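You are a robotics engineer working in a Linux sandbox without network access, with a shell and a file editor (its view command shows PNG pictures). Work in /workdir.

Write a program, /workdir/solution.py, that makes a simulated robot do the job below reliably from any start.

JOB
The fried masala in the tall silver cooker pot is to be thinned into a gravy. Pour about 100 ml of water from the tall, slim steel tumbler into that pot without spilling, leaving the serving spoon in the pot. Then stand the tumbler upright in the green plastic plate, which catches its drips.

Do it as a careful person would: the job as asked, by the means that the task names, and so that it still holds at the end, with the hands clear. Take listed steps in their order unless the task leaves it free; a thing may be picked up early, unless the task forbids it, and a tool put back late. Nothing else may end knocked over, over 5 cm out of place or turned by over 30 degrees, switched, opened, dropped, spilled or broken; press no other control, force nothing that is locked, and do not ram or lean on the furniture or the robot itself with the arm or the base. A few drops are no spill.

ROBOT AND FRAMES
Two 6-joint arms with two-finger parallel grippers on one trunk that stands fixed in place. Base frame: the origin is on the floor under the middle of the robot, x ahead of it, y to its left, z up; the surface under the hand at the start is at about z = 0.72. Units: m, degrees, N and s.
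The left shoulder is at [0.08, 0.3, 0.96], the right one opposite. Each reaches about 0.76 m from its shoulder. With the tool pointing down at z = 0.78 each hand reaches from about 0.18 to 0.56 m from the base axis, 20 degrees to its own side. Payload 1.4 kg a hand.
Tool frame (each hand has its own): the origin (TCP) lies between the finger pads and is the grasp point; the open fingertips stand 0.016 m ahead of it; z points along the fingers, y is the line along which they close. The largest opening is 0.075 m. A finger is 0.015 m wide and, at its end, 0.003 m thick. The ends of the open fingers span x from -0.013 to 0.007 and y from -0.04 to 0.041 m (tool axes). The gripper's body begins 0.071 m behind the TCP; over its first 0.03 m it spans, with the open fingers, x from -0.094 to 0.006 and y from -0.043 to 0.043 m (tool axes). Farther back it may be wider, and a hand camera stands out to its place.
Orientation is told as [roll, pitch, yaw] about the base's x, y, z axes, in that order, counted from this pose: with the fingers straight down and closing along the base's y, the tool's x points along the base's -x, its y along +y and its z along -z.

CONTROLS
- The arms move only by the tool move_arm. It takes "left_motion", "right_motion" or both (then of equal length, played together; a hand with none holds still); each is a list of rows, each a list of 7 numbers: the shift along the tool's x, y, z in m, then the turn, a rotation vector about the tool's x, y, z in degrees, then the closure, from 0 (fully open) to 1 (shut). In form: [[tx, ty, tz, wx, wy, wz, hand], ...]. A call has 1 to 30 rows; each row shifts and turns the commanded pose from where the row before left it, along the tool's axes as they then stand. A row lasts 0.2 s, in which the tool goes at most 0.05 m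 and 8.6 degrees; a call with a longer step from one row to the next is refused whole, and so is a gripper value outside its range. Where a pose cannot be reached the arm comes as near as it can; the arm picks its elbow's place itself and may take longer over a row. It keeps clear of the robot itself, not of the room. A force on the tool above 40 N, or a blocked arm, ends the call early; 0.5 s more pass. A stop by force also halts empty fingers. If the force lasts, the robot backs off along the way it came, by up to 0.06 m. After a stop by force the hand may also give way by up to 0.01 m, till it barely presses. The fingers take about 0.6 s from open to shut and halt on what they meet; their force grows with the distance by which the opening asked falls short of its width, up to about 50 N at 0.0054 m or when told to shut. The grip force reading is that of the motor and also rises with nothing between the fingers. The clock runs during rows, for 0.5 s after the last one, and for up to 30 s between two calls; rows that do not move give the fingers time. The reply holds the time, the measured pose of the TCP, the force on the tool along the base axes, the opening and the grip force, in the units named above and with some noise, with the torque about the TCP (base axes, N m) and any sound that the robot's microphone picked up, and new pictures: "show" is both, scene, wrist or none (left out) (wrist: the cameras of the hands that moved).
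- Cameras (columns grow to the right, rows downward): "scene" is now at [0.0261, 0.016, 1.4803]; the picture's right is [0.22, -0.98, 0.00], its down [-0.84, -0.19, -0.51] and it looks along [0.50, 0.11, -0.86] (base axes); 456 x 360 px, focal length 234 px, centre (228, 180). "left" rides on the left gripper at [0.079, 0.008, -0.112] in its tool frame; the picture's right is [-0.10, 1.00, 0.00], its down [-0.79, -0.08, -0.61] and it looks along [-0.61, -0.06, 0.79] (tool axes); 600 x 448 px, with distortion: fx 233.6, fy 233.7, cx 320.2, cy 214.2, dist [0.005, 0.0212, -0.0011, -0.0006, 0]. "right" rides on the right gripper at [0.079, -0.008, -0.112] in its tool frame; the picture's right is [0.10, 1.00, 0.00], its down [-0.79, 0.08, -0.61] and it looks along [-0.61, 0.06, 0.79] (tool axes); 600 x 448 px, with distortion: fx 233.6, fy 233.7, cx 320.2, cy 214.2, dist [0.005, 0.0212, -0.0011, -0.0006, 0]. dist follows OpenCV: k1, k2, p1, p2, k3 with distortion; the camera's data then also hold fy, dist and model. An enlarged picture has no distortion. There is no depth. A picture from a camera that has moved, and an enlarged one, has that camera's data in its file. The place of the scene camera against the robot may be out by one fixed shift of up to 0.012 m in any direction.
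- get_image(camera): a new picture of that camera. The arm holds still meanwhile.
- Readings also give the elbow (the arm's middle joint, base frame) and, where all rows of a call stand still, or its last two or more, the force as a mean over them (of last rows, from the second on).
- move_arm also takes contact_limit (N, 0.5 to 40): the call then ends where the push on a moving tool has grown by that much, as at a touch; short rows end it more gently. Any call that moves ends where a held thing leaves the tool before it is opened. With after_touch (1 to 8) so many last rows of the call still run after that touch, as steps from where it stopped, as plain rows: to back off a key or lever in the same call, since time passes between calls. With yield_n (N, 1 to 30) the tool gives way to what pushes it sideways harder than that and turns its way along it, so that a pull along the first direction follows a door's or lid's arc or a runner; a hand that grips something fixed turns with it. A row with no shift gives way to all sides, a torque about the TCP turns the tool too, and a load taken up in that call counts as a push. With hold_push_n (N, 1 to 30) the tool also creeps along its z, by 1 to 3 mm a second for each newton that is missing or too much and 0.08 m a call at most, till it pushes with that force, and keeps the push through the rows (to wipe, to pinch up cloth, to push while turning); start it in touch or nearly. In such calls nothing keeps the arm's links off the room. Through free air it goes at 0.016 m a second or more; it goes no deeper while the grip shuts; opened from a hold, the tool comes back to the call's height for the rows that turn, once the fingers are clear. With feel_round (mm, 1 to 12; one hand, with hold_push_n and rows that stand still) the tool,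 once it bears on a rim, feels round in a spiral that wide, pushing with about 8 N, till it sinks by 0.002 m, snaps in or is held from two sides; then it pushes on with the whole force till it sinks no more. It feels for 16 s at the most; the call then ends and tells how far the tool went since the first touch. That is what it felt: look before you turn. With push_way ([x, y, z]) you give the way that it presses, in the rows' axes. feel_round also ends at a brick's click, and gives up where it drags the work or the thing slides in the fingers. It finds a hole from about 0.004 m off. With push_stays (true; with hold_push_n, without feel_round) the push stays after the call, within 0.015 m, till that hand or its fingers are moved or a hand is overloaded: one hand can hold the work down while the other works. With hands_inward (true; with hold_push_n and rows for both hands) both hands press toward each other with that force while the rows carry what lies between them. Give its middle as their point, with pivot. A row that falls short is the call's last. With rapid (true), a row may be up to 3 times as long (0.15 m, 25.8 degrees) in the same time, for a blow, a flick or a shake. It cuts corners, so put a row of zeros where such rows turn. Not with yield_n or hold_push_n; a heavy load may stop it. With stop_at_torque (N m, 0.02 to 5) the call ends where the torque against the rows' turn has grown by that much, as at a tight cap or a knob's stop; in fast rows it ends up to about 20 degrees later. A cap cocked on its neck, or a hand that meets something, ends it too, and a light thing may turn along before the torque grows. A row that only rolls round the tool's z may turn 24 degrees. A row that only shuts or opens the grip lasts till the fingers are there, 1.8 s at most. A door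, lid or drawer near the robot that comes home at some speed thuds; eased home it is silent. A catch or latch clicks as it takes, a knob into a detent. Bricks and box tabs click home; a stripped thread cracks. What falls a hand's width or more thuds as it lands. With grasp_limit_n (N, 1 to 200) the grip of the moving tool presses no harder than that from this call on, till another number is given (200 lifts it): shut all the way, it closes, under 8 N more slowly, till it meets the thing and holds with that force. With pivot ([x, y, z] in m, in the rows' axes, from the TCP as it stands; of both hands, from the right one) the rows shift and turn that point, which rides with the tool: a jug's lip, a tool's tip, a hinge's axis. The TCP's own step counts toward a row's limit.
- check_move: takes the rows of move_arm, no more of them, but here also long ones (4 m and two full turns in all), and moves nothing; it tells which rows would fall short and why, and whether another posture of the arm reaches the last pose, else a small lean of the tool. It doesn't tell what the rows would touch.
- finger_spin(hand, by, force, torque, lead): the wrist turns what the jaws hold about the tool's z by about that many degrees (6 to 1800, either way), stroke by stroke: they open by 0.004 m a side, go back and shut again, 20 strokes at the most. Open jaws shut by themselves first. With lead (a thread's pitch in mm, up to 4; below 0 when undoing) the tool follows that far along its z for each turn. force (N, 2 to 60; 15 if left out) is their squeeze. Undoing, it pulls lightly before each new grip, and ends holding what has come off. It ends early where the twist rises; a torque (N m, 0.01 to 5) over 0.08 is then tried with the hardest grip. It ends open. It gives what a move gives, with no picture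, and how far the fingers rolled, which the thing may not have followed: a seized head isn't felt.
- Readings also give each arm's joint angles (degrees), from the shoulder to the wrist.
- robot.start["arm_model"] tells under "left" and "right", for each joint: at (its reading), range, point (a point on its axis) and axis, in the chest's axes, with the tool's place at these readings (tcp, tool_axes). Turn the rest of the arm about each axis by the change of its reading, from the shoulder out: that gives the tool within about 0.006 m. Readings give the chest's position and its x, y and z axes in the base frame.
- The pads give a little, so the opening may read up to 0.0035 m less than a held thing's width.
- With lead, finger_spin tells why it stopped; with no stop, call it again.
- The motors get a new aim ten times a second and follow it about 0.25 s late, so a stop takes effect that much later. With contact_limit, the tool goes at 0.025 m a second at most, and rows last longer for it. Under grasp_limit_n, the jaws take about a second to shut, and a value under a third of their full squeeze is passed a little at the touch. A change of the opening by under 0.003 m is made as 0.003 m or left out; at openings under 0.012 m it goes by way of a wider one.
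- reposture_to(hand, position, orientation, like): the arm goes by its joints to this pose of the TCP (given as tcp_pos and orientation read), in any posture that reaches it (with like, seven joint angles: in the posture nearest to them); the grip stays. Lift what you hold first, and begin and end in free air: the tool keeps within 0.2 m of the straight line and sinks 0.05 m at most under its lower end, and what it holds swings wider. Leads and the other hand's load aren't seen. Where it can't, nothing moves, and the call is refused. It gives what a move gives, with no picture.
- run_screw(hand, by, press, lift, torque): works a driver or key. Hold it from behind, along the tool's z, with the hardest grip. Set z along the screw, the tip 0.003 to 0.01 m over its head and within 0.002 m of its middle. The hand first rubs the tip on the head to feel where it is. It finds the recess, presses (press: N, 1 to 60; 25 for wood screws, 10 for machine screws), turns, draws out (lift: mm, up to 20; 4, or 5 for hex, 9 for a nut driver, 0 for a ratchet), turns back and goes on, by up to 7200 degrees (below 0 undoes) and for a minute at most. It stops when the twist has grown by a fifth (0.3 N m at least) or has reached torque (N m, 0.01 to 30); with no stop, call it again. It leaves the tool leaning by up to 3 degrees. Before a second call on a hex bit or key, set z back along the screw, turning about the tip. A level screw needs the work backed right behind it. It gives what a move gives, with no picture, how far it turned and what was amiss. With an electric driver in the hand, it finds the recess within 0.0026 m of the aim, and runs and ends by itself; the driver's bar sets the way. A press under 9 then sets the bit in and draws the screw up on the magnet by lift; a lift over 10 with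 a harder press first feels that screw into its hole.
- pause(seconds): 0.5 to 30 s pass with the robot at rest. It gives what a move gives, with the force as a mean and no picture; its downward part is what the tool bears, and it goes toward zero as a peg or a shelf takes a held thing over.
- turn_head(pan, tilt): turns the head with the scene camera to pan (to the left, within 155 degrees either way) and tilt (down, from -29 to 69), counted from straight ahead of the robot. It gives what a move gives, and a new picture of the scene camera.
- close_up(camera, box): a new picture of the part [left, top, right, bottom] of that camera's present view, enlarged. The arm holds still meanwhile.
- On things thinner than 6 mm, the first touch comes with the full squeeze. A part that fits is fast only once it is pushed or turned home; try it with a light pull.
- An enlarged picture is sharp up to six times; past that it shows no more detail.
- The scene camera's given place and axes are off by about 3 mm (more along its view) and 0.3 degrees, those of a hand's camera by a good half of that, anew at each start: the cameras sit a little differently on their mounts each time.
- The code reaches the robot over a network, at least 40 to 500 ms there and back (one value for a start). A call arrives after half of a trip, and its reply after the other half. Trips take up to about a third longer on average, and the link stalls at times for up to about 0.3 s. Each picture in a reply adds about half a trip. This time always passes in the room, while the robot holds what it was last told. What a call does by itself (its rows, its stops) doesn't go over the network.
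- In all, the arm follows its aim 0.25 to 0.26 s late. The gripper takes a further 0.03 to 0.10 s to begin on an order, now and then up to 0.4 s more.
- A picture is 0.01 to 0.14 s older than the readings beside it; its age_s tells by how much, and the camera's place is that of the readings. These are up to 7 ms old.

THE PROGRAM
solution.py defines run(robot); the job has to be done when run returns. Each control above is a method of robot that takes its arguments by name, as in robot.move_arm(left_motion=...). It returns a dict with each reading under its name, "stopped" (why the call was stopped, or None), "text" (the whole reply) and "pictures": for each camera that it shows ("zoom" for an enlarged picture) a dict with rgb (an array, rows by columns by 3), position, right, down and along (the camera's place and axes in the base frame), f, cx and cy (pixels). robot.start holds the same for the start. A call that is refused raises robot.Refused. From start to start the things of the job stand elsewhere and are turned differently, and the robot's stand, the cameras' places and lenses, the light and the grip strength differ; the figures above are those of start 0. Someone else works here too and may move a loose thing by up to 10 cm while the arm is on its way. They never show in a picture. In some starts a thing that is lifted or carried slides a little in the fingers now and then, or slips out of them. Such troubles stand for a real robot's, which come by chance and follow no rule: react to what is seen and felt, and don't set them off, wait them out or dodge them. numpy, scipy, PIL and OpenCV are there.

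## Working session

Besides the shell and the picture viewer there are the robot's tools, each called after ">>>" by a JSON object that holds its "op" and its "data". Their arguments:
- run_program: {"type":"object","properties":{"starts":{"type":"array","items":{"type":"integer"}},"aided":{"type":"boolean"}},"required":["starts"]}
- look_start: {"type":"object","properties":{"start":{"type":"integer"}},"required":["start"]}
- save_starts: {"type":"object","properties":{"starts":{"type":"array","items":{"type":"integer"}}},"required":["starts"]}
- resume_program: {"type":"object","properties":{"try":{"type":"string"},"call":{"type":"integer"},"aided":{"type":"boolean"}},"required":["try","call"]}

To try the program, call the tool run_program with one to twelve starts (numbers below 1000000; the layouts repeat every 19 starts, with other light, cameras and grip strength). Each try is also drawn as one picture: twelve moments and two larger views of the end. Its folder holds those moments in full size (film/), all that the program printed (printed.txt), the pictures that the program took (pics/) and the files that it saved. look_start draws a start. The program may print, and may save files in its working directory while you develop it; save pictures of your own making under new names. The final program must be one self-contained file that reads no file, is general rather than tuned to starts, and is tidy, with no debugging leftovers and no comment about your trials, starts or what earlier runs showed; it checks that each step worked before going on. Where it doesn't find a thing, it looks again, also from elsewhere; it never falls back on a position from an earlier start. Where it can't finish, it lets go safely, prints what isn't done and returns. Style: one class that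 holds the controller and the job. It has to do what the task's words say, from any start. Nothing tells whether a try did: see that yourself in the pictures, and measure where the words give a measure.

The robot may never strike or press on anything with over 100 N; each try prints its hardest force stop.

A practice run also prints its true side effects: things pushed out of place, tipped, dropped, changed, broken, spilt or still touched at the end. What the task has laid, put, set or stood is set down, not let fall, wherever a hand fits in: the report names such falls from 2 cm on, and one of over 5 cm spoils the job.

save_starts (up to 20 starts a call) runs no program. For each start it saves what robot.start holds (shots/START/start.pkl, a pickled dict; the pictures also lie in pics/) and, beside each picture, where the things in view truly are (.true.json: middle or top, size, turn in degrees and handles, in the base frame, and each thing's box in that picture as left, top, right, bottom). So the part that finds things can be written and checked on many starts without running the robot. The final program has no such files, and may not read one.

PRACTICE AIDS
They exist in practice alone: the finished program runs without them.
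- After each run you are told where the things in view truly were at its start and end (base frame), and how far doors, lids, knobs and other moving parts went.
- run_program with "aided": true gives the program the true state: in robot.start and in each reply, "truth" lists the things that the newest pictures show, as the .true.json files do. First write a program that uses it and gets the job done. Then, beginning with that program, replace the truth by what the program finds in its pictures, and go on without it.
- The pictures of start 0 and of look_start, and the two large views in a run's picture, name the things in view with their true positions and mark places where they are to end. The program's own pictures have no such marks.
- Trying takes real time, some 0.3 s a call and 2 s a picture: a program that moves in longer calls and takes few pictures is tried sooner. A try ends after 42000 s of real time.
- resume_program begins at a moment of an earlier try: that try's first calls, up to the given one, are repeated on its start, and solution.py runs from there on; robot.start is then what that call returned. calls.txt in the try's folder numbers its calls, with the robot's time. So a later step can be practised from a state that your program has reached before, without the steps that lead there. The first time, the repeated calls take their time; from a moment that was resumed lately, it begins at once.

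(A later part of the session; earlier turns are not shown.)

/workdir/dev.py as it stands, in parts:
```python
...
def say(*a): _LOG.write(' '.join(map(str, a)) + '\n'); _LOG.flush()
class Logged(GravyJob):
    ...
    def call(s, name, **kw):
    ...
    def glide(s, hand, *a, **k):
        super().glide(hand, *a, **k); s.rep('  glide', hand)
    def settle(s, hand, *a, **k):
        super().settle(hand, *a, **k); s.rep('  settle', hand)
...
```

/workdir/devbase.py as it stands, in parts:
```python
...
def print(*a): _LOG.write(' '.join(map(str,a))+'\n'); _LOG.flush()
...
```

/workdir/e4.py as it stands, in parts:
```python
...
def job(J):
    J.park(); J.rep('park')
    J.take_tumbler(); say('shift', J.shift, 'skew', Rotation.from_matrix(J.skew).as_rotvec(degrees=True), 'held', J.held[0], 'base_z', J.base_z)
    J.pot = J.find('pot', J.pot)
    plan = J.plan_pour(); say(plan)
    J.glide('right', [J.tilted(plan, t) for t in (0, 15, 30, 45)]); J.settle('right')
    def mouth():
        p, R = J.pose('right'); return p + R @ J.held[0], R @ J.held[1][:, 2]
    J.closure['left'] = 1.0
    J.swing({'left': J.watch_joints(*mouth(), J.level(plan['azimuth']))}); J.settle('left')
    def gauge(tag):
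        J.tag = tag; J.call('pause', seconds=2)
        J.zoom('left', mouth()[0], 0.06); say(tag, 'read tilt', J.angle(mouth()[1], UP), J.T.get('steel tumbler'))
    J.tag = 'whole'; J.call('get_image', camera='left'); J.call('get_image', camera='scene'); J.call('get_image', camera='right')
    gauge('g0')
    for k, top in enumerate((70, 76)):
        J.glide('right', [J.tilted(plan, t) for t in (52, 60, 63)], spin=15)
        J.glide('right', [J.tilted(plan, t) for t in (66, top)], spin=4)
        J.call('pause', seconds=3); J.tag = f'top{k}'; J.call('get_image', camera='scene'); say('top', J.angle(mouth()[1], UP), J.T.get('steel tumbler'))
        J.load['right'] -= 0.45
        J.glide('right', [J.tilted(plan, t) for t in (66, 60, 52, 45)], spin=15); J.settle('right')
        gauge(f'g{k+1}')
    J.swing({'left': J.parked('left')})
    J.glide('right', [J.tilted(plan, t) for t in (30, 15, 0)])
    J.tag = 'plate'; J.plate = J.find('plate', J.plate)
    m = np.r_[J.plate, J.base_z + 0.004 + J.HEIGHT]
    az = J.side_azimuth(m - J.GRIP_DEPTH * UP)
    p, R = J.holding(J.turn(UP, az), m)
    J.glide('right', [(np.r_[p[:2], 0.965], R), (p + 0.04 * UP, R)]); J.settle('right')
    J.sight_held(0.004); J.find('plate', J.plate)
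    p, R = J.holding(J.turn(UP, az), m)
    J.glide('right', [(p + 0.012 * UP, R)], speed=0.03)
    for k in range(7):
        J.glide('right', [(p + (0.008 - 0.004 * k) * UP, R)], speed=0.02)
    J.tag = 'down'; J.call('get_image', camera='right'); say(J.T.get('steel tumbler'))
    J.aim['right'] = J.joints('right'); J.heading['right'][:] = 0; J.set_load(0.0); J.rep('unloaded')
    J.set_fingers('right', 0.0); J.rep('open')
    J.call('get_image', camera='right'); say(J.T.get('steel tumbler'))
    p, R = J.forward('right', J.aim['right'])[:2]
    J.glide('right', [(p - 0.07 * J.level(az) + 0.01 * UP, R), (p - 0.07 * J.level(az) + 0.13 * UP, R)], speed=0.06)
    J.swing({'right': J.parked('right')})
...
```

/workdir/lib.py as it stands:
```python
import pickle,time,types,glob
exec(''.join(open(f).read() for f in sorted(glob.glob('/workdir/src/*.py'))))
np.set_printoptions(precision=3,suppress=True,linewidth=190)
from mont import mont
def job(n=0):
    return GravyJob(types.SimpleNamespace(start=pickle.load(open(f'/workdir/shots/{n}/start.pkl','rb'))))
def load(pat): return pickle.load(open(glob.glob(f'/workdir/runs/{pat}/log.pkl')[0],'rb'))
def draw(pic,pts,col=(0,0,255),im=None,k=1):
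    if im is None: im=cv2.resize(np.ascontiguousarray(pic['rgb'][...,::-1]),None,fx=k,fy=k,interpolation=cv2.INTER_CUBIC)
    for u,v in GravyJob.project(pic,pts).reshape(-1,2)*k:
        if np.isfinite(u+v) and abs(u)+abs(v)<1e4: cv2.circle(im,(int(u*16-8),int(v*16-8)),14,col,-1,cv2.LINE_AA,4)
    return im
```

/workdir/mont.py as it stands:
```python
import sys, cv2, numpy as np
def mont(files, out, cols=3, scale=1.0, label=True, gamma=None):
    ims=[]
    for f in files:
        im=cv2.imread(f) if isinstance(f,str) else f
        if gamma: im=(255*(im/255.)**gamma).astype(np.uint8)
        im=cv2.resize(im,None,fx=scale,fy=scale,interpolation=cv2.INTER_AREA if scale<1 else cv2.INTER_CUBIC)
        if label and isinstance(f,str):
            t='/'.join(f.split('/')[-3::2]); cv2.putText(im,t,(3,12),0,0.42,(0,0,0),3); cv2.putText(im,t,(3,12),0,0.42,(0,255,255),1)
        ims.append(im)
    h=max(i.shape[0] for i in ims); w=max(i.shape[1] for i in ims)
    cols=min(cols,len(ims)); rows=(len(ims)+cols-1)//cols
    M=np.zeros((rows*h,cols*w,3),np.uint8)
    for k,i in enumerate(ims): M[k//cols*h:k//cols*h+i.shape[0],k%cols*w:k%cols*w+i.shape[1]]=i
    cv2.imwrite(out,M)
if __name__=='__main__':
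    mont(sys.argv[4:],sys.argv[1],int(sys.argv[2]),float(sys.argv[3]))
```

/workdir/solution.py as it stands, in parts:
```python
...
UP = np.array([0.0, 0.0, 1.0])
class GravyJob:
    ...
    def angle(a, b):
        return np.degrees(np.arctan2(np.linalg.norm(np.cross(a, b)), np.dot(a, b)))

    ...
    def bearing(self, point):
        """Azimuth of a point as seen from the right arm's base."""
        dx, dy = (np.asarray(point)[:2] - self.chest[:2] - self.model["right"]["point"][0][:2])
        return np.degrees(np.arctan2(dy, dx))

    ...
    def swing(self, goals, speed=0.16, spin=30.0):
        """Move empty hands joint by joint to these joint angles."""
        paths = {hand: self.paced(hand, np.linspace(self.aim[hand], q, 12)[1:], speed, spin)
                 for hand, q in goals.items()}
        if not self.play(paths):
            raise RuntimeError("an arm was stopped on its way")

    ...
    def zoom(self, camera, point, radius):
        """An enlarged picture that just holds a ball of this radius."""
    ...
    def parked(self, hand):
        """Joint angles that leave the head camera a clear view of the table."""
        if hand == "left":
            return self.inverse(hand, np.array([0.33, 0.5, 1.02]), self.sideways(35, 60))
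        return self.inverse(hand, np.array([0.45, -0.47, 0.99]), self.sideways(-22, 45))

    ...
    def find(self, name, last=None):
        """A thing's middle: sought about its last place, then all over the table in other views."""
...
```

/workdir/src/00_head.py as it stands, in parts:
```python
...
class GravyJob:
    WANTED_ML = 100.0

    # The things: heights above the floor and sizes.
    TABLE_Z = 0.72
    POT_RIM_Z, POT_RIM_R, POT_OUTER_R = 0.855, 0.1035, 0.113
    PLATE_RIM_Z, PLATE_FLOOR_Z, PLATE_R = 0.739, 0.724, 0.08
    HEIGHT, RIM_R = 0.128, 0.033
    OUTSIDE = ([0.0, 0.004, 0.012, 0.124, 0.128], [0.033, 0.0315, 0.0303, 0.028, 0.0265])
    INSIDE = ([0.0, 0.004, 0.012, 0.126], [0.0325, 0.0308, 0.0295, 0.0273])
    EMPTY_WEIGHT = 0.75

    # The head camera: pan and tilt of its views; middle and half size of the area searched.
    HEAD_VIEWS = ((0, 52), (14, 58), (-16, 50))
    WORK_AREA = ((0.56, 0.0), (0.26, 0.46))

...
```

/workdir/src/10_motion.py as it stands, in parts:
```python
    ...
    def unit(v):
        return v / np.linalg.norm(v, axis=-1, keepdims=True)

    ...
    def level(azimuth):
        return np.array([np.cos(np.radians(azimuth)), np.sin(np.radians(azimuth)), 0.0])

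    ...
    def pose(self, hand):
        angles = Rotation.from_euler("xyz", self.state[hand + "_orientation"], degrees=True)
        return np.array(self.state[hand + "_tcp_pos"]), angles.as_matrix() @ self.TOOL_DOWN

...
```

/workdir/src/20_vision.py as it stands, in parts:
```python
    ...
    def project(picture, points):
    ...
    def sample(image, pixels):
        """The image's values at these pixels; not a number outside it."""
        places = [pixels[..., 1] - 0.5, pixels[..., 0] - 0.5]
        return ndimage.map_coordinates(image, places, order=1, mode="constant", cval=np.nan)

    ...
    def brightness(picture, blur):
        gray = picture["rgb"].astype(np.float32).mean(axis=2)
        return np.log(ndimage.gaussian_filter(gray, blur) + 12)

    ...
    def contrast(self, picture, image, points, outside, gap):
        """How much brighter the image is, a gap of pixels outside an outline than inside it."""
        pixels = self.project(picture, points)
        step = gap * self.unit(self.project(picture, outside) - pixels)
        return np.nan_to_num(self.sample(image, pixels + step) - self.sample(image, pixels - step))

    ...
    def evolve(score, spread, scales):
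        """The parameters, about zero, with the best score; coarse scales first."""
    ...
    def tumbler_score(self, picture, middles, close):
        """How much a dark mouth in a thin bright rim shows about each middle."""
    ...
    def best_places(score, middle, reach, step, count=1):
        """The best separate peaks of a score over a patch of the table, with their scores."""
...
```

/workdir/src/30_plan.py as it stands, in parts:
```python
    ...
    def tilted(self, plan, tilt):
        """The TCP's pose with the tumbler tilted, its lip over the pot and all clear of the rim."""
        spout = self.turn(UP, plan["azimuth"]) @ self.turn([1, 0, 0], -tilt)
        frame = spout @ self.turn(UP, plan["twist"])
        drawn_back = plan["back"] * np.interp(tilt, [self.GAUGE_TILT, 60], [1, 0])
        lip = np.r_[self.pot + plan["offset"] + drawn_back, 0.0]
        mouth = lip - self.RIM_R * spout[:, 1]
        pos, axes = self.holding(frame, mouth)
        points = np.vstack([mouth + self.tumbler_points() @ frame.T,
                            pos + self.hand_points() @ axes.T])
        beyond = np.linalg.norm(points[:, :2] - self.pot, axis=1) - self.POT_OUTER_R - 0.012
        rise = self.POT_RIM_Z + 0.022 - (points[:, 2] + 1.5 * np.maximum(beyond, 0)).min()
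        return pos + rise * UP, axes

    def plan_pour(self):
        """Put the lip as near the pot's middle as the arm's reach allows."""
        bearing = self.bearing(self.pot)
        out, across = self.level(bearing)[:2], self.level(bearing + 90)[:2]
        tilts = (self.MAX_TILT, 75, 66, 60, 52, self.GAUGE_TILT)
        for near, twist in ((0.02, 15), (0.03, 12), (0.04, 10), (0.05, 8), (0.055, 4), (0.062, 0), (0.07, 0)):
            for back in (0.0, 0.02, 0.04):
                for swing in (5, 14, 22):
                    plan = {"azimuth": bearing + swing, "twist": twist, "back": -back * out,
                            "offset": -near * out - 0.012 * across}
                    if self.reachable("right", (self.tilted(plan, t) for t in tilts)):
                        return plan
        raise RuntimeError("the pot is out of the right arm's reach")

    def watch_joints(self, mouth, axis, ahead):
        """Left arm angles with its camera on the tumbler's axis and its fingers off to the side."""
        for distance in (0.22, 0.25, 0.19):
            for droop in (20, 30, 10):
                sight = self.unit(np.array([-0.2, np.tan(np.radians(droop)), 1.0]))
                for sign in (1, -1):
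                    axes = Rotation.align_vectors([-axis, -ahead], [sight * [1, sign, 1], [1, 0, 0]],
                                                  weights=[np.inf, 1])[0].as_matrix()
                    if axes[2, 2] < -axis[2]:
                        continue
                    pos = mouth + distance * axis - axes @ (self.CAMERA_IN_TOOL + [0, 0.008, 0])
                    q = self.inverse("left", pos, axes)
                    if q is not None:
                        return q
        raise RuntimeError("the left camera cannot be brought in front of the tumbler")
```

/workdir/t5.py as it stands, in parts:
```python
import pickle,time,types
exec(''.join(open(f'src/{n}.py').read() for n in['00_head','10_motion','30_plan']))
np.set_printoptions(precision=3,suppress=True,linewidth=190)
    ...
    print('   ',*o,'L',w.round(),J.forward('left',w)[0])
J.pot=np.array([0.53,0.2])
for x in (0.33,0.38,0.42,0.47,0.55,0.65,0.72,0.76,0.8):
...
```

View /tmp/m.png

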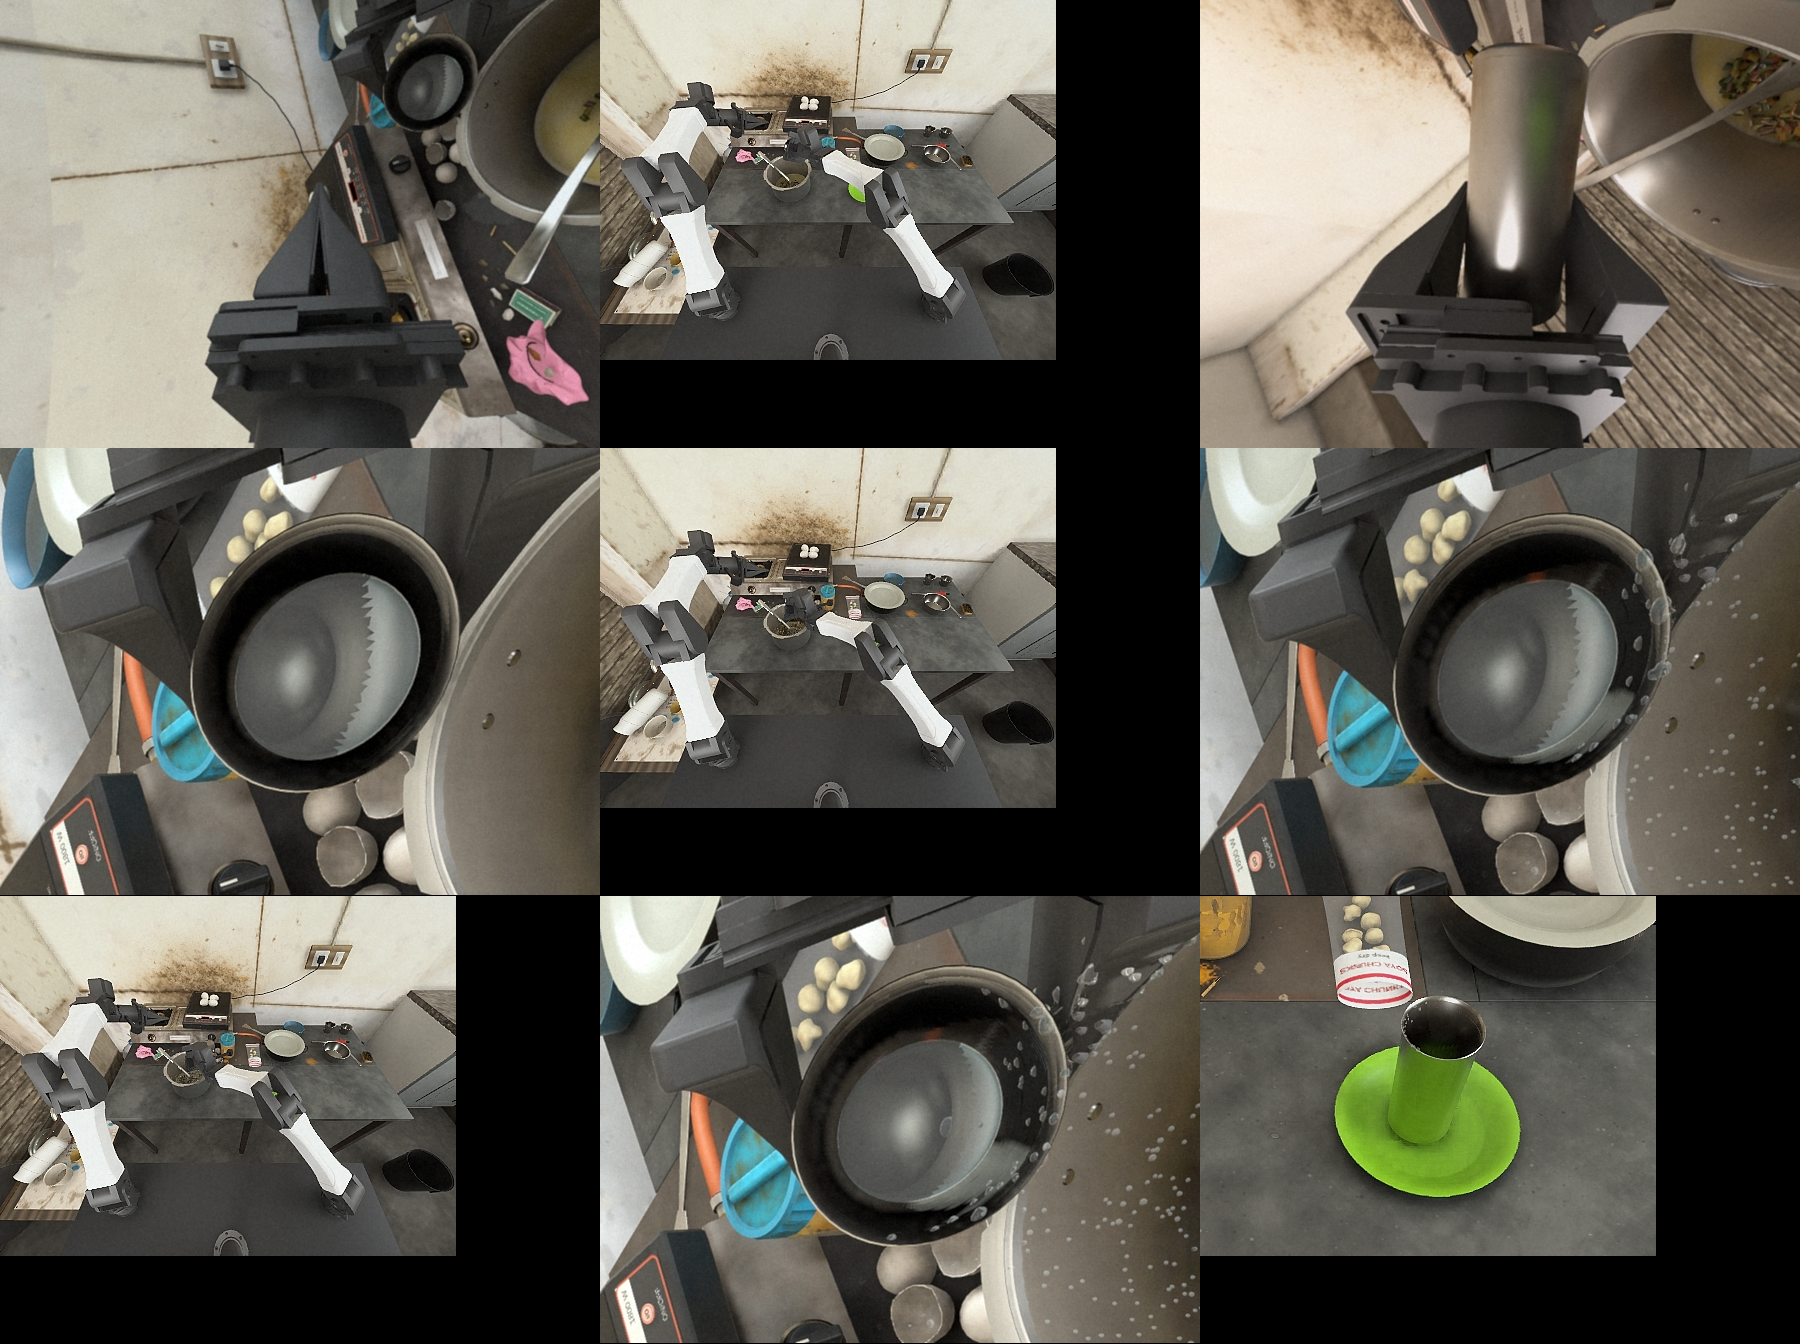

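```bash
cd /workdir; cat > t8.py <<'EOF'
from lib import *
L=load('007_start3'); ims=[]
for e in L:
    if e['tag'] in('g0','g2') and e['cam']=='left':
        ims.append(cv2.resize((255*(e['pics']['zoom']['rgb'][50:360,170:480,::-1]/255.)**0.6).astype(np.uint8),None,fx=3,fy=3,interpolation=cv2.INTER_CUBIC))
mont(ims,'/tmp/m.png',2,1.0)
EOF
python3 t8.py
```

```text
(no output)
```

View /tmp/m.png

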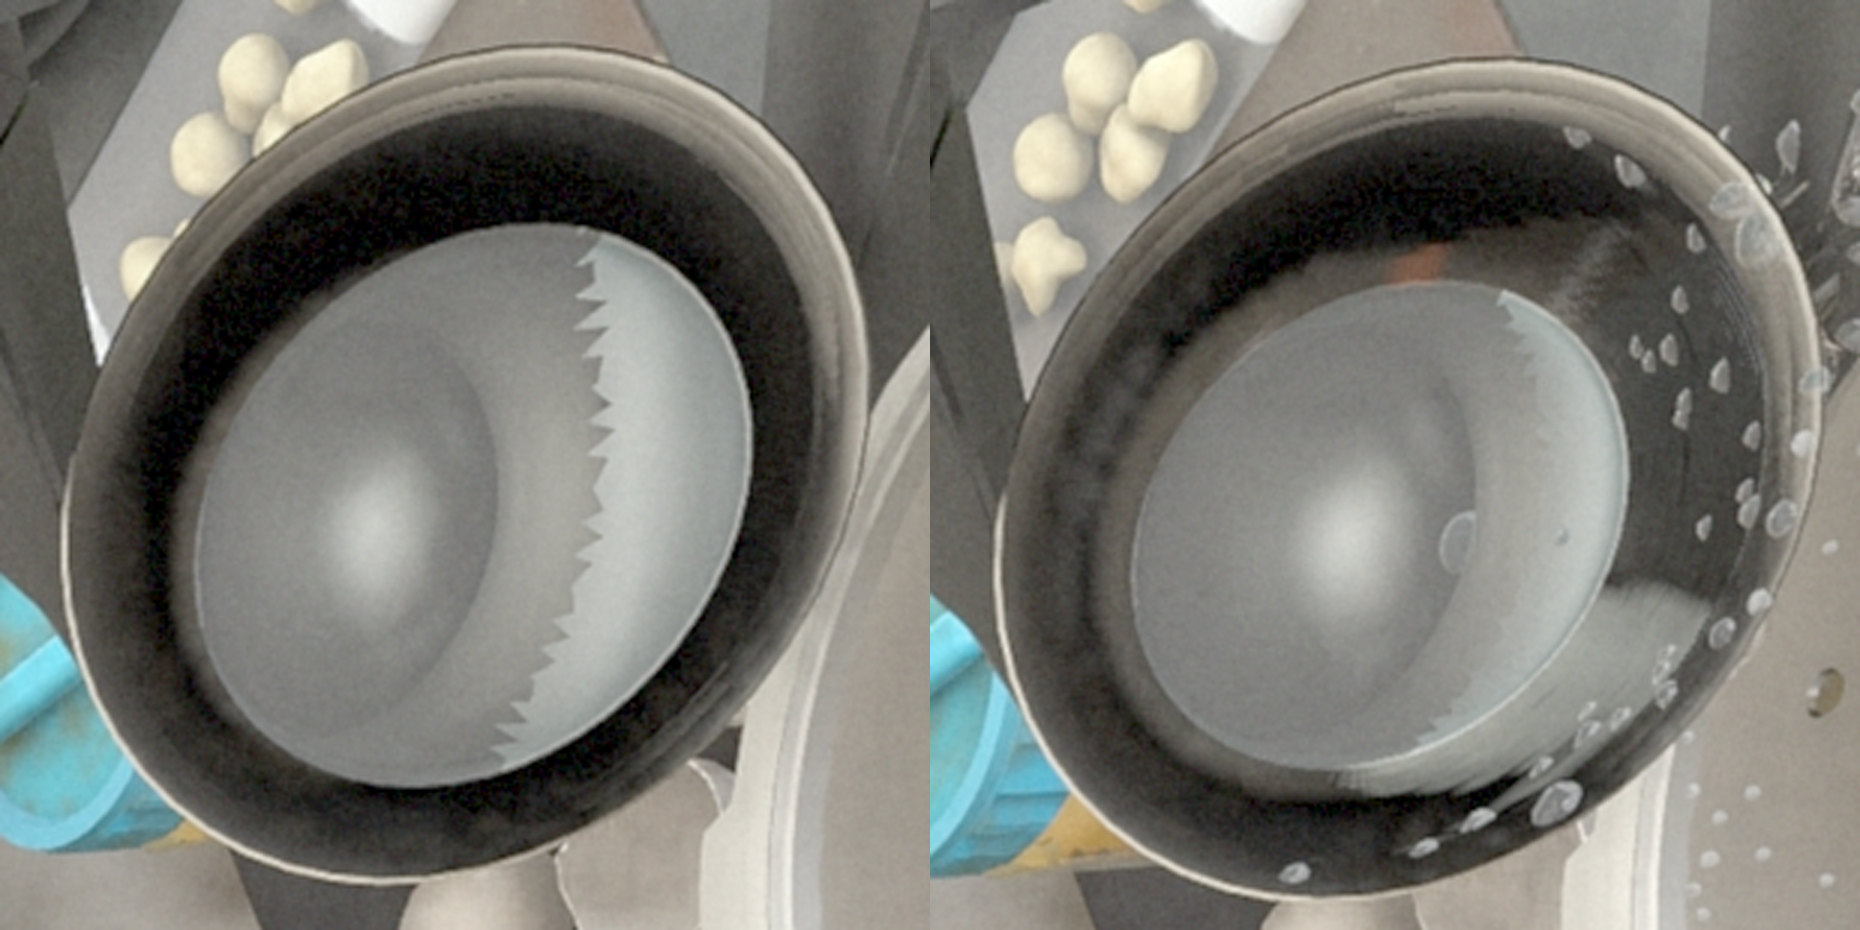

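```bash
cd /workdir; cat > t9.py <<'EOF'
from lib import *
J=job()
# rim shape from head-camera close-ups
rows=[]
a=np.arange(0,360,4); ring=np.array([J.level(x) for x in a]); rr=np.arange(0.028,0.037,0.00005)
for i in range(19):
    L=load(f'00[56]_start{i}'); pic=[e for e in L if e['tag']=='tumbler'][0]['pics']['zoom']
    t=[t for e in L for t in e['truth'] or [] if t['name']=='steel tumbler'][0]
    (c,w),=J.best_places(lambda m:J.tumbler_score(pic,m,True),t['centre'][:2],(0.016,0.016),0.0006)
    im=J.brightness(pic,0.7)
    P=np.r_[c,0.848]+rr[None,:,None]*ring[:,None]
    v=J.sample(im,J.project(pic,P)); v=v-ndimage.gaussian_filter1d(v,25,axis=1)
    r=rr[v.argmax(1)]*1000; wt=np.clip(v.max(1),0,0.4)
    ph=np.radians(a-t['yaw']); A=np.c_[ph*0+1,np.cos(ph),np.sin(ph),np.cos(2*ph),np.sin(2*ph),np.cos(3*ph),np.sin(3*ph)]
    res=optimize.least_squares(lambda x:(A@x-r)*wt/0.4,[32,0,0,0,0,0,0],loss='cauchy',f_scale=0.15)
    print(i,t['yaw'],t['size'],res.x[[0,3,4,5,6]].round(2),np.median(np.abs(A@res.x-r)).round(2))
EOF
python3 t9.py
```

```text
0 51.0 [0.066, 0.063, 0.128] [32.66 -0.05  0.15  0.04  0.08] 0.16
1 133.0 [0.066, 0.063, 0.128] [32.6   0.15 -0.39 -0.05  0.23] 0.28
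2 -119.0 [0.066, 0.063, 0.128] [32.31 -0.12  0.12  0.09  0.03] 0.27
3 -20.0 [0.066, 0.063, 0.128] [32.59 -0.01 -0.16  0.12 -0.05] 0.19
4 -159.0 [0.066, 0.063, 0.128] [32.48 -0.18  0.11 -0.12 -0.03] 0.19
5 -112.0 [0.066, 0.063, 0.128] [32.96 -0.05  0.14  0.03  0.02] 0.18
6 65.0 [0.066, 0.063, 0.128] [32.49 -0.15  0.64  0.    0.1 ] 0.33
7 -72.0 [0.066, 0.063, 0.128] [32.16 -0.08 -0.03  0.2  -0.06] 0.2
8 132.0 [0.066, 0.063, 0.128] [32.68  0.05 -0.15  0.01  0.03] 0.15
9 -103.0 [0.066, 0.063, 0.128] [32.85 -0.03  0.14 -0.05  0.07] 0.13
10 142.0 [0.066, 0.063, 0.128] [32.81 -0.05 -0.23 -0.02  0.12] 0.16
11 56.0 [0.066, 0.063, 0.128] [32.5   0.    0.16  0.14 -0.03] 0.17
12 86.0 [0.066, 0.063, 0.128] [32.38  0.11  0.15 -0.01 -0.03] 0.19
13 -8.0 [0.066, 0.063, 0.128] [32.44 -0.3  -0.1  -0.04  0.03] 0.15
14 -164.0 [0.066, 0.063, 0.128] [32.26 -0.2   0.06 -0.04  0.01] 0.17
15 -155.0 [0.066, 0.063, 0.128] [32.57 -0.1  -0.02  0.06 -0.05] 0.19
16 -100.0 [0.066, 0.063, 0.128] [32.73  0.15  0.2  -0.01  0.14] 0.21
17 -152.0 [0.066, 0.063, 0.128] [32.58 -0.25 -0.1  -0.04  0.07] 0.25
18 -160.0 [0.066, 0.063, 0.128] [32.68 -0.5  -0.08  0.21 -0.33] 0.26
```

```bash
cd /workdir; cat > src/25_gauge.py <<'EOF'

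    # ------------------------------------------ the water in the left hand's camera

    def water_ml(self, depth, slope):
        """The water under a surface that meets the axis at this depth and has this slope."""
        depths = np.linspace(0, self.INSIDE[0][-1], 500)
        radii = np.interp(depths, *self.INSIDE)
        edge = np.clip((depth - depths) / slope / radii, -1, 1)
        areas = radii ** 2 * (np.arccos(edge) - edge * np.sqrt(1 - edge ** 2))
        return 1e6 * areas.mean() * depths[-1]

    def kept_ml(self, tilt):
        """The most that the tumbler holds at this tilt."""
        slope = np.tan(np.radians(tilt))
        return self.water_ml(min(d + r * slope for d, r in zip(*self.INSIDE)), slope)

    def tilt_keeping(self, ml):
        tilts = np.arange(89.5, 10, -0.5)
        return float(np.interp(ml, [self.kept_ml(t) for t in tilts], tilts))

    def fit_rim(self, picture, mouth, frame, spread):
        """The middle of the mouth, from the bright line round its dark inside, and the score."""
        ring = np.array([self.level(a) for a in np.arange(72) * 5.0]) @ frame.T
        scales = (0.0016, 0.0007, 0.0004)
        pixel = np.linalg.norm(mouth - picture["position"]) / picture["f"]
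        images = {scale: self.brightness(picture, 0.4 * scale / pixel) for scale in scales}

        def score(guesses, scale):
            middles = mouth + (guesses * [1, 1, 1.3] @ frame.T)[:, None]
            dark, inner, rim, outer = (
                self.sample(images[scale], self.project(picture, middles + r * ring))
                for r in self.RIM_LINE_R + np.array([-0.0045, -scale, 0, scale]))
            parts = np.tanh((rim - dark) / 0.5) + np.tanh((rim - inner) / 0.25) + np.tanh((rim - outer) / 0.25)
            return np.nan_to_num(parts).mean(axis=1) / 3

        best, worth = self.evolve(score, np.full(3, spread), scales)
        return mouth + frame @ (best * [1, 1, 1.3]), worth

    def waterline(self, depth, slopes):
        """The water's edge in the tumbler's axes, as points and points just outside them."""
        ring = np.array([self.level(a)[:2] for a in np.arange(72) * 5.0])
        depth, floor = depth[:, None], self.INSIDE[0][-1]
        depths = depth
        for _ in range(3):
            radii = np.interp(depths, *self.INSIDE)
            depths = depth - radii * (slopes @ ring.T)
        on_floor = np.maximum(depths - floor, 0)[..., None]
        flat = radii[..., None] * ring + on_floor * (slopes / (slopes ** 2).sum(axis=1)[:, None])[:, None]
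        outward = np.where(on_floor > 0, -self.unit(slopes)[:, None], ring)
        heights = -np.minimum(depths, floor)[..., None]
        return [np.concatenate([flat + gap * outward, heights], axis=-1) for gap in (0, 0.001)]

    def fit_water(self, picture, mouth, frame):
        """The water in the tumbler, from its light patch on the dark steel, and the score."""
        images = {gap: self.brightness(picture, 0.5 * gap) for gap in (7, 3, 1.5)}
        tilted = -frame[2, :2] / frame[2, 2]

        def surface(guesses):
            return 0.085 + guesses[:, 0], tilted + guesses[:, 1:3]

        def edge(guesses):
            frames = frame @ Rotation.from_rotvec(guesses[:, 3:] @ np.eye(3)[:2]).as_matrix()
            return [mouth + points @ frames.transpose(0, 2, 1) for points in self.waterline(*surface(guesses))]

        def score(guesses, gap):
            return np.tanh(-self.contrast(picture, images[gap], *edge(guesses), gap) / 0.4).mean(axis=1)

        best, worth = self.evolve(score, np.array([0.03, 0.06, 0.06, 0.08, 0.08]), (7, 3, 1.5))
        depth, slopes = surface(best[None])
        self.last = best, edge(best[None])[0], depth[0], slopes[0]
        return self.water_ml(depth[0], np.linalg.norm(slopes)), worth
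EOF
sed -i 's/    HEIGHT, RIM_R = 0.128, 0.033/    HEIGHT, RIM_R, RIM_LINE_R = 0.128, 0.033, 0.0326/' src/00_head.py
cat > t10.py <<'EOF'
from lib import *
import sys
J=job(); ims=[]
for run in sys.argv[1:]:
  for e in load(run):
    if e['tag'][:1]=='g' and e['cam']=='left':
        pic=e['pics']['zoom']; J.state=e['read']; p,R=J.pose('right'); m0,F=p+R@e['held'][0],R@e['held'][1]
        t0=time.time(); m,w=J.fit_rim(pic,m0,F,0.015); t1=time.time()
        ml,w2=J.fit_water(pic,m,F); b,pts,d,s=J.last
        print(run,e['tag'],(F.T@(m-m0)*1000).round(1),'D %.1f'%(np.linalg.norm(m-pic['position'])*1000),round(w,2),'ml %.1f'%ml,round(w2,2),'d0 %.1f'%(d*1000),b[1:3],np.degrees(b[3:]).round(1),'tilt %.1f'%np.degrees(np.arctan(np.linalg.norm(s))),round(t1-t0,1),round(time.time()-t1,1))
        im=draw(pic,pts); ims.append(draw(pic,m+J.RIM_LINE_R*np.array([J.level(a) for a in range(0,360,10)])@F.T,(0,255,0),im))
mont(ims,'/tmp/m.png',3,1.0)
print([(t,round(J.kept_ml(t))) for t in range(60,86,2)])
EOF
python3 t10.py 007_start3
```

```text
007_start3 g0 [ 0.9  3.1 -5.7] D 226.3 0.72 ml 158.5 0.92 d0 61.6 [0.045 0.082] [-1.8 -1.4] tilt 47.9 0.6 0.6
007_start3 g1 [ 2.   4.3 -2.8] D 230.8 0.67 ml 132.9 0.71 d0 71.7 [0.046 0.009] [-2.1 -2. ] tilt 45.4 0.5 0.6
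007_start3 g2 [ 2.7  4.1 -2.7] D 234.8 0.66 ml 90.3 0.59 d0 88.8 [-0.069  0.072] [-2.3 -2.9] tilt 46.7 0.5 0.5
[(60, 174), (62, 162), (64, 148), (66, 133), (68, 117), (70, 102), (72, 87), (74, 72), (76, 58), (78, 45), (80, 32), (82, 22), (84, 13)]
```

View /tmp/m.png

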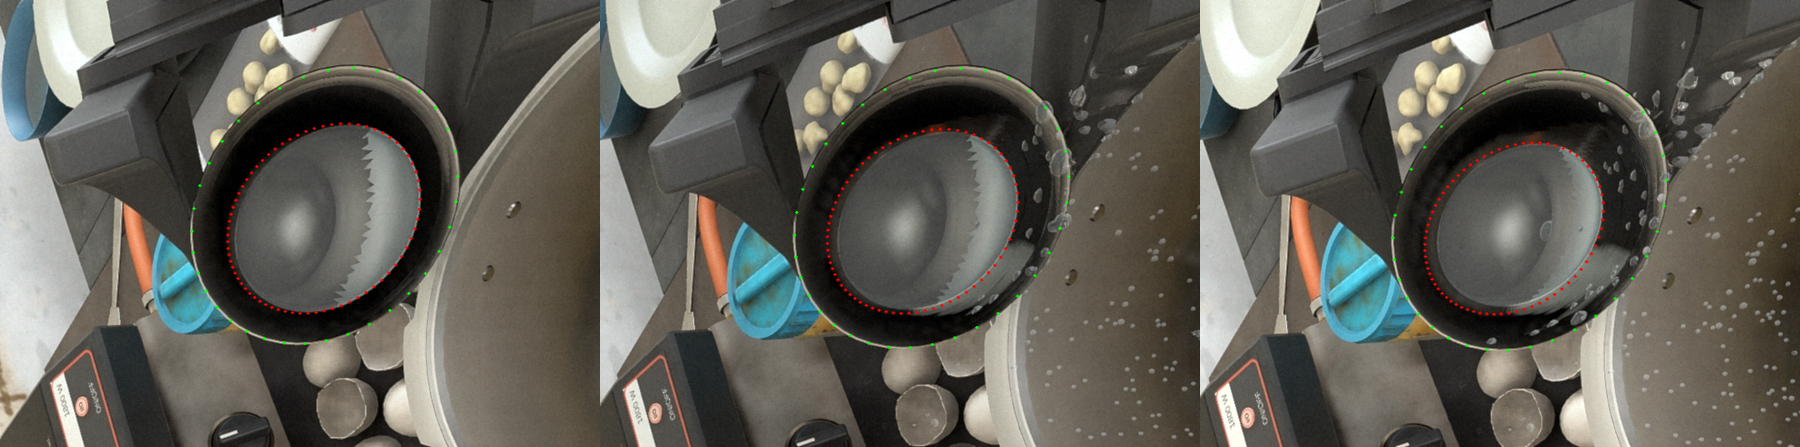

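```bash
cd /workdir; python3 - <<'EOF'
s=open('src/30_plan.py').read()
s=s.replace('''        drawn_back = plan["back"] * np.interp(tilt, [self.GAUGE_TILT, 60], [1, 0])
        lip = np.r_[self.pot + plan["offset"] + drawn_back, 0.0]
''','''        back = np.interp(tilt, [0, self.GAUGE_TILT, 60], [plan["back"] + 0.08, plan["back"], 0])
        lip = np.r_[self.pot + plan["offset"], 0.0] - back * self.level(self.bearing(self.pot))
''').replace('"back": -back * out,','"back": back,').replace("tilts = (self.MAX_TILT, 75, 66, 60, 52, self.GAUGE_TILT)","tilts = (self.MAX_TILT, 75, 66, 60, 52, self.GAUGE_TILT, 30, 15, 0)")
s=s.replace("def watch_joints(self, mouth, axis, ahead):","def watch_joints(self, mouth, axis, ahead, distances=(0.21, 0.24, 0.18)):").replace("for distance in (0.22, 0.25, 0.19):","for distance in distances:").replace("np.array([-0.2, np.tan","np.array([-0.33, np.tan")
open('src/30_plan.py','w').write(s)
s=open('t5.py').read().replace("exec(''.join(open(f'src/{n}.py').read() for n in['00_head','10_motion','30_plan']))","from lib import *")
s=s[:s.index('J.pot=np.array([0.53,0.2])')]
open('t5.py','w').write(s)
s=open('e4.py').read()
a=s.index("    J.pot = J.find('pot', J.pot)"); b=s.index("    J.swing({'left': J.parked('left')})")
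s=s[:a]+'''    J.pot = J.find('pot', J.pot)
    if TABLE: J.pot = np.array([0.55, 0.0])
    plan = J.plan_pour(); say(plan)
    J.glide('right', [J.tilted(plan, t) for t in (0, 15, 30, 45)]); J.settle('right')
    def mouth():
        p, R = J.pose('right'); return p + R @ J.held[0], R @ J.held[1]
    J.closure['left'] = 1.0
    def watch(d):
        m, F = mouth()
        try: q = J.watch_joints(m, F[:, 2], J.level(plan['azimuth']), (d,))
        except RuntimeError: say('no watch', d); return False
        J.swing({'left': q}); return True
    def gauge(tag):
        J.tag = 'w' + tag; J.call('pause', seconds=1.5); m, F = mouth()
        m2, w = J.fit_rim(J.zoom('left', m, 0.07), m, F, 0.015)
        J.tag = tag; J.zoom('left', m2, 0.043); J.log[-1]['m'] = m2
        say(tag, 'read tilt', round(J.angle(F[:, 2], UP), 2), J.T['steel tumbler']['tilt'], 'rim', round(w, 2), F.T @ (m2 - m))
    def gauges(tag):
        for d in (0.29, 0.16, 0.21):
            if watch(d): gauge(f'{tag}_{d}')
    watch(0.21); gauges('g0')
    for k, top in enumerate((71, 76, 80)):
        J.glide('right', [J.tilted(plan, t) for t in (52, 60, 63)], spin=15)
        J.glide('right', [J.tilted(plan, t) for t in (66, top)], spin=4)
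        J.call('pause', seconds=4); J.tag = f'top{k}'; J.call('get_image', camera='left'); say('top', J.angle(mouth()[1][:, 2], UP), J.T['steel tumbler']['tilt'])
        J.load['right'] -= 0.33
        J.glide('right', [J.tilted(plan, t) for t in (66, 60, 52, 45)], spin=15); J.settle('right')
        if k == 2: gauges('g3')
        else: gauge(f'g{k+1}_0.21')
'''+s[b:]
open('e5.py','w').write(s)
EOF
python3 t5.py; (cat src/*.py dev.py; echo "TABLE = True"; cat e5.py) > solution.py
```

```text
(0.63, 0.25) 5 4 0.056 0.02 0.3
    45 0.967 [ 42.  64.  45.  -2.  95. -46.] 66 0.922 [ 44.  74.  37. -10. 103. -66.] 78 0.904 [ 45.  76.  40. -18. 106. -78.] L [-9. 48. 41. 50. 31. 59.] [0.609 0.228 1.086]
(0.64, 0.26) 5 0 0.063 0.02 0.4
    45 0.966 [ 42.  67.  43.  -5.  98. -45.] 66 0.922 [ 44.  79.  31. -12. 104. -65.] 78 0.905 [ 45.  81.  34. -20. 107. -77.] L [-10.  51.  36.  52.  31.  58.] [0.614 0.233 1.084]
(0.66, 0.27) the pot is out of the right arm's reach
(0.63, 0.2) 5 12 0.032 0.02 0.1
    45 0.967 [ 38.  63.  44.   7.  89. -49.] 66 0.922 [ 40.  71.  38.  -0.  99. -68.] 78 0.902 [ 42.  72.  43.  -9. 104. -79.] L [-6. 46. 51. 22. 29. 76.] [0.634 0.196 1.105]
(0.58, 0.25) 5 12 0.032 0.02 0.1
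    45 0.967 [ 43.  62.  45.   6.  89. -49.] 66 0.922 [ 46.  70.  39.  -1.  99. -68.] 78 0.902 [ 47.  71.  44. -10. 104. -79.] L [-12.  36.  62.  40.  31.  59.] [0.577 0.245 1.085]
(0.58, 0.2) 5 15 0.023 0.0 0.0
    45 0.967 [ 40.  61.  45.   9.  86. -51.] 66 0.923 [ 43.  61.  55.  -5.  98. -69.] 78 0.902 [ 44.  63.  59. -13. 103. -79.] L [-8. 43. 51. 44. 32. 60.] [0.598 0.216 1.085]
(0.53, 0.25) 5 15 0.023 0.0 0.0
    45 0.967 [ 45.  62.  43.  10.  86. -51.] 66 0.923 [ 48.  62.  54.  -4.  98. -69.] 78 0.902 [ 50.  63.  58. -13. 103. -79.] L [-16.  28.  75.  37.  31.  58.] [0.547 0.268 1.085]
(0.53, 0.2) 5 15 0.023 0.0 0.0
    45 0.967 [ 42.  50.  66.  -1.  86. -51.] 66 0.923 [ 46.  52.  73. -13.  98. -69.] 78 0.902 [ 47.  54.  76. -22. 103. -79.] L [-9. 26. 78. 31. 33. 63.] [0.547 0.217 1.085]
(0.58, 0.15) 5 15 0.023 0.0 0.0
    45 0.967 [ 36.  50.  65.  -0.  86. -51.] 66 0.923 [ 40.  52.  73. -13.  98. -69.] 78 0.902 [ 41.  54.  76. -21. 103. -79.] L [-3. 44. 51. 41. 34. 64.] [0.599 0.165 1.085]
(0.48, 0.15) 5 15 0.023 0.0 0.0
    45 0.967 [ 42.  34.  94. -12.  86. -51.] 66 0.923 [ 46.  37.  99. -25.  97. -69.] 78 0.902 [ 48.  41. 102. -34. 103. -79.] L [-3. 12. 98. 19. 38. 70.] [0.497 0.167 1.085]
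```

>>> {"op": "run_program", "data": {"starts": [1,2,4], "aided": true}}

```text
start 1: the program ran to its end; ended at 161 s after 105 calls; force stops 0; side effects: spilled 93 ml or g; steel tumbler is still touched; something was spilt; picture: runs/008_start1/film.png
truly, at the start (base frame, m): steel tumbler middle [0.64, -0.043, 0.784], turned 133.0 degrees; pressure cooker pot middle [0.58, 0.15, 0.788], turned 90.0 degrees; green plastic plate middle [0.475, -0.247, 0.729], turned -1.0 degrees; steel serving spoon middle [0.597, 0.182, 0.812], turned 61.0 degrees; matchbox middle [0.772, 0.378, 0.727], turned -42.0 degrees; aluminium cover plate middle [0.808, -0.365, 0.801], turned -90.0 degrees; open soya chunk packet middle [0.785, -0.196, 0.734]; soya chunk middle [0.789, -0.204, 0.728], turned 108.0 degrees; black iron pot middle [0.808, -0.365, 0.764], turned -90.0 degrees
truly, at the end (base frame, m): steel tumbler middle [0.482, -0.246, 0.788], turned 91.0 degrees; pressure cooker pot middle [0.58, 0.15, 0.788], turned 90.0 degrees; green plastic plate middle [0.475, -0.247, 0.729], turned -1.0 degrees; soya chunk middle [0.763, -0.209, 0.729], turned -148.0 degrees; soya chunk middle [0.769, -0.182, 0.728], turned -171.0 degrees; open soya chunk packet middle [0.785, -0.196, 0.734]; soya chunk middle [0.789, -0.204, 0.728], turned 108.0 degrees; soya chunk middle [0.789, -0.183, 0.727], turned 52.0 degrees; soya chunk middle [0.807, -0.202, 0.729], turned 11.0 degrees; aluminium cover plate middle [0.808, -0.365, 0.801], turned -90.0 degrees; black iron pot middle [0.808, -0.365, 0.764], turned -90.0 degrees; soya chunk middle [0.821, -0.185, 0.728], turned -47.0 degrees; soya chunk middle [0.838, -0.195, 0.73], turned -77.0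 degrees; eggshell half middle [0.729, 0.009, 0.732], turned -150.0 degrees; turmeric jar middle [0.798, -0.039, 0.781], turned -90.0 degrees; blue jar lid middle [0.798, -0.039, 0.838], turned -90.0 degrees
truly, parts that move: power key slides from 0 (shut) to 2 (open) mm: -0 at the start, -0 to -0 on the way, -0 at the end; plus key slides from 0 (shut) to 2 (open) mm: -0 at the start, -0 to -0 on the way, -0 at the end; black gas knob turns from 0 (shut) to 160 (open) degrees: 0 at the start, 0 to 0 on the way, 0 at the end
^^^^^^^
  File "solution.py", line 700, in glide
    super().glide(hand, *a, **k); s.rep('  glide', hand)
    ~~~~~~~~~~~~~^^^^^^^^^^^^^^^
  File "solution.py", line 209, in glide
    raise RuntimeError(f"a pose is out of the {hand} arm's reach")
RuntimeError: a pose is out of the right arm's reach

start 2: the program ran to its end; ended at 174 s after 103 calls; force stops 0; side effects: spilled 81 ml or g; something was spilt; picture: runs/008_start2/film.png
truly, at the start (base frame, m): steel tumbler middle [0.678, -0.045, 0.784], turned -119.0 degrees; pressure cooker pot middle [0.58, 0.2, 0.788], turned 90.0 degrees; green plastic plate middle [0.492, -0.173, 0.729], turned -167.0 degrees; steel serving spoon middle [0.597, 0.232, 0.812], turned 61.0 degrees; aluminium cover plate middle [0.808, -0.315, 0.801], turned -90.0 degrees; matchbox middle [0.772, 0.428, 0.727], turned -42.0 degrees; black iron pot middle [0.808, -0.315, 0.764], turned -90.0 degrees; eggshell half middle [0.729, 0.059, 0.732], turned -150.0 degrees; eggshell half middle [0.776, 0.139, 0.732], turned 110.0 degrees; soya chunk middle [0.789, -0.154, 0.728], turned 108.0 degrees; open soya chunk packet middle [0.785, -0.146, 0.734]; eggshell half middle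 [0.763, 0.093, 0.732], turned 160.0 degrees
truly, at the end (base frame, m): steel tumbler middle [0.488, -0.169, 0.788], turned -57.0 degrees; pressure cooker pot middle [0.58, 0.2, 0.788], turned 90.0 degrees; green plastic plate middle [0.492, -0.173, 0.729], turned -167.0 degrees; aluminium cover plate middle [0.808, -0.315, 0.801], turned -90.0 degrees; steel mixing bowl middle [0.78, -0.62, 0.751], turned -90.0 degrees
truly, parts that move: power key slides from 0 (shut) to 2 (open) mm: -0 at the start, -0 to -0 on the way, -0 at the end; plus key slides from 0 (shut) to 2 (open) mm: -0 at the start, -0 to -0 on the way, -0 at the end

start 4: the program ran to its end; ended at 185 s after 99 calls; force stops 0; side effects: spilled 83 ml or g; something was spilt; picture: runs/008_start4/film.png
truly, at the start (base frame, m): steel tumbler middle [0.649, -0.09, 0.784], turned -159.0 degrees; pressure cooker pot middle [0.58, 0.15, 0.788], turned 90.0 degrees; green plastic plate middle [0.533, -0.307, 0.729], turned 110.0 degrees; steel serving spoon middle [0.597, 0.182, 0.812], turned 61.0 degrees; matchbox middle [0.772, 0.378, 0.727], turned -42.0 degrees; aluminium cover plate middle [0.808, -0.365, 0.801], turned -90.0 degrees; open soya chunk packet middle [0.785, -0.196, 0.734]; soya chunk middle [0.789, -0.204, 0.728], turned 108.0 degrees; black iron pot middle [0.808, -0.365, 0.764], turned -90.0 degrees
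truly, at the end (base frame, m): steel tumbler middle [0.54, -0.305, 0.788], turned 179.0 degrees; pressure cooker pot middle [0.58, 0.15, 0.788], turned 90.0 degrees; green plastic plate middle [0.533, -0.307, 0.729], turned 110.0 degrees; soya chunk middle [0.763, -0.209, 0.729], turned -148.0 degrees; soya chunk middle [0.769, -0.182, 0.728], turned -171.0 degrees; soya chunk middle [0.789, -0.204, 0.728], turned 108.0 degrees; open soya chunk packet middle [0.785, -0.196, 0.734]; aluminium cover plate middle [0.808, -0.365, 0.801], turned -90.0 degrees; black iron pot middle [0.808, -0.365, 0.764], turned -90.0 degrees; soya chunk middle [0.789, -0.183, 0.727], turned 52.0 degrees; soya chunk middle [0.807, -0.202, 0.729], turned 11.0 degrees; soya chunk middle [0.821, -0.185, 0.728], turned -47.0 degrees; soya chunk middle [0.838, -0.195, 0.73], turned -77.0 degrees; spent match middle [0.725, -0.04, 0.721], turned -35.0 degrees; eggshell half middle [0.729, 0.009, 0.732], turned -150.0 degrees; turmeric jar middle [0.798, -0.039, 0.781], turned -90.0 degrees
truly, parts that move: power key slides from 0 (shut) to 2 (open) mm: -0 at the start, -0 to -0 on the way, -0 at the end; plus key slides from 0 (shut) to 2 (open) mm: -0 at the start, -0 to -0 on the way, -0 at the end
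^^^^^^^
  File "solution.py", line 700, in glide
    super().glide(hand, *a, **k); s.rep('  glide', hand)
    ~~~~~~~~~~~~~^^^^^^^^^^^^^^^
  File "solution.py", line 209, in glide
    raise RuntimeError(f"a pose is out of the {hand} arm's reach")
RuntimeError: a pose is out of the right arm's reach
```

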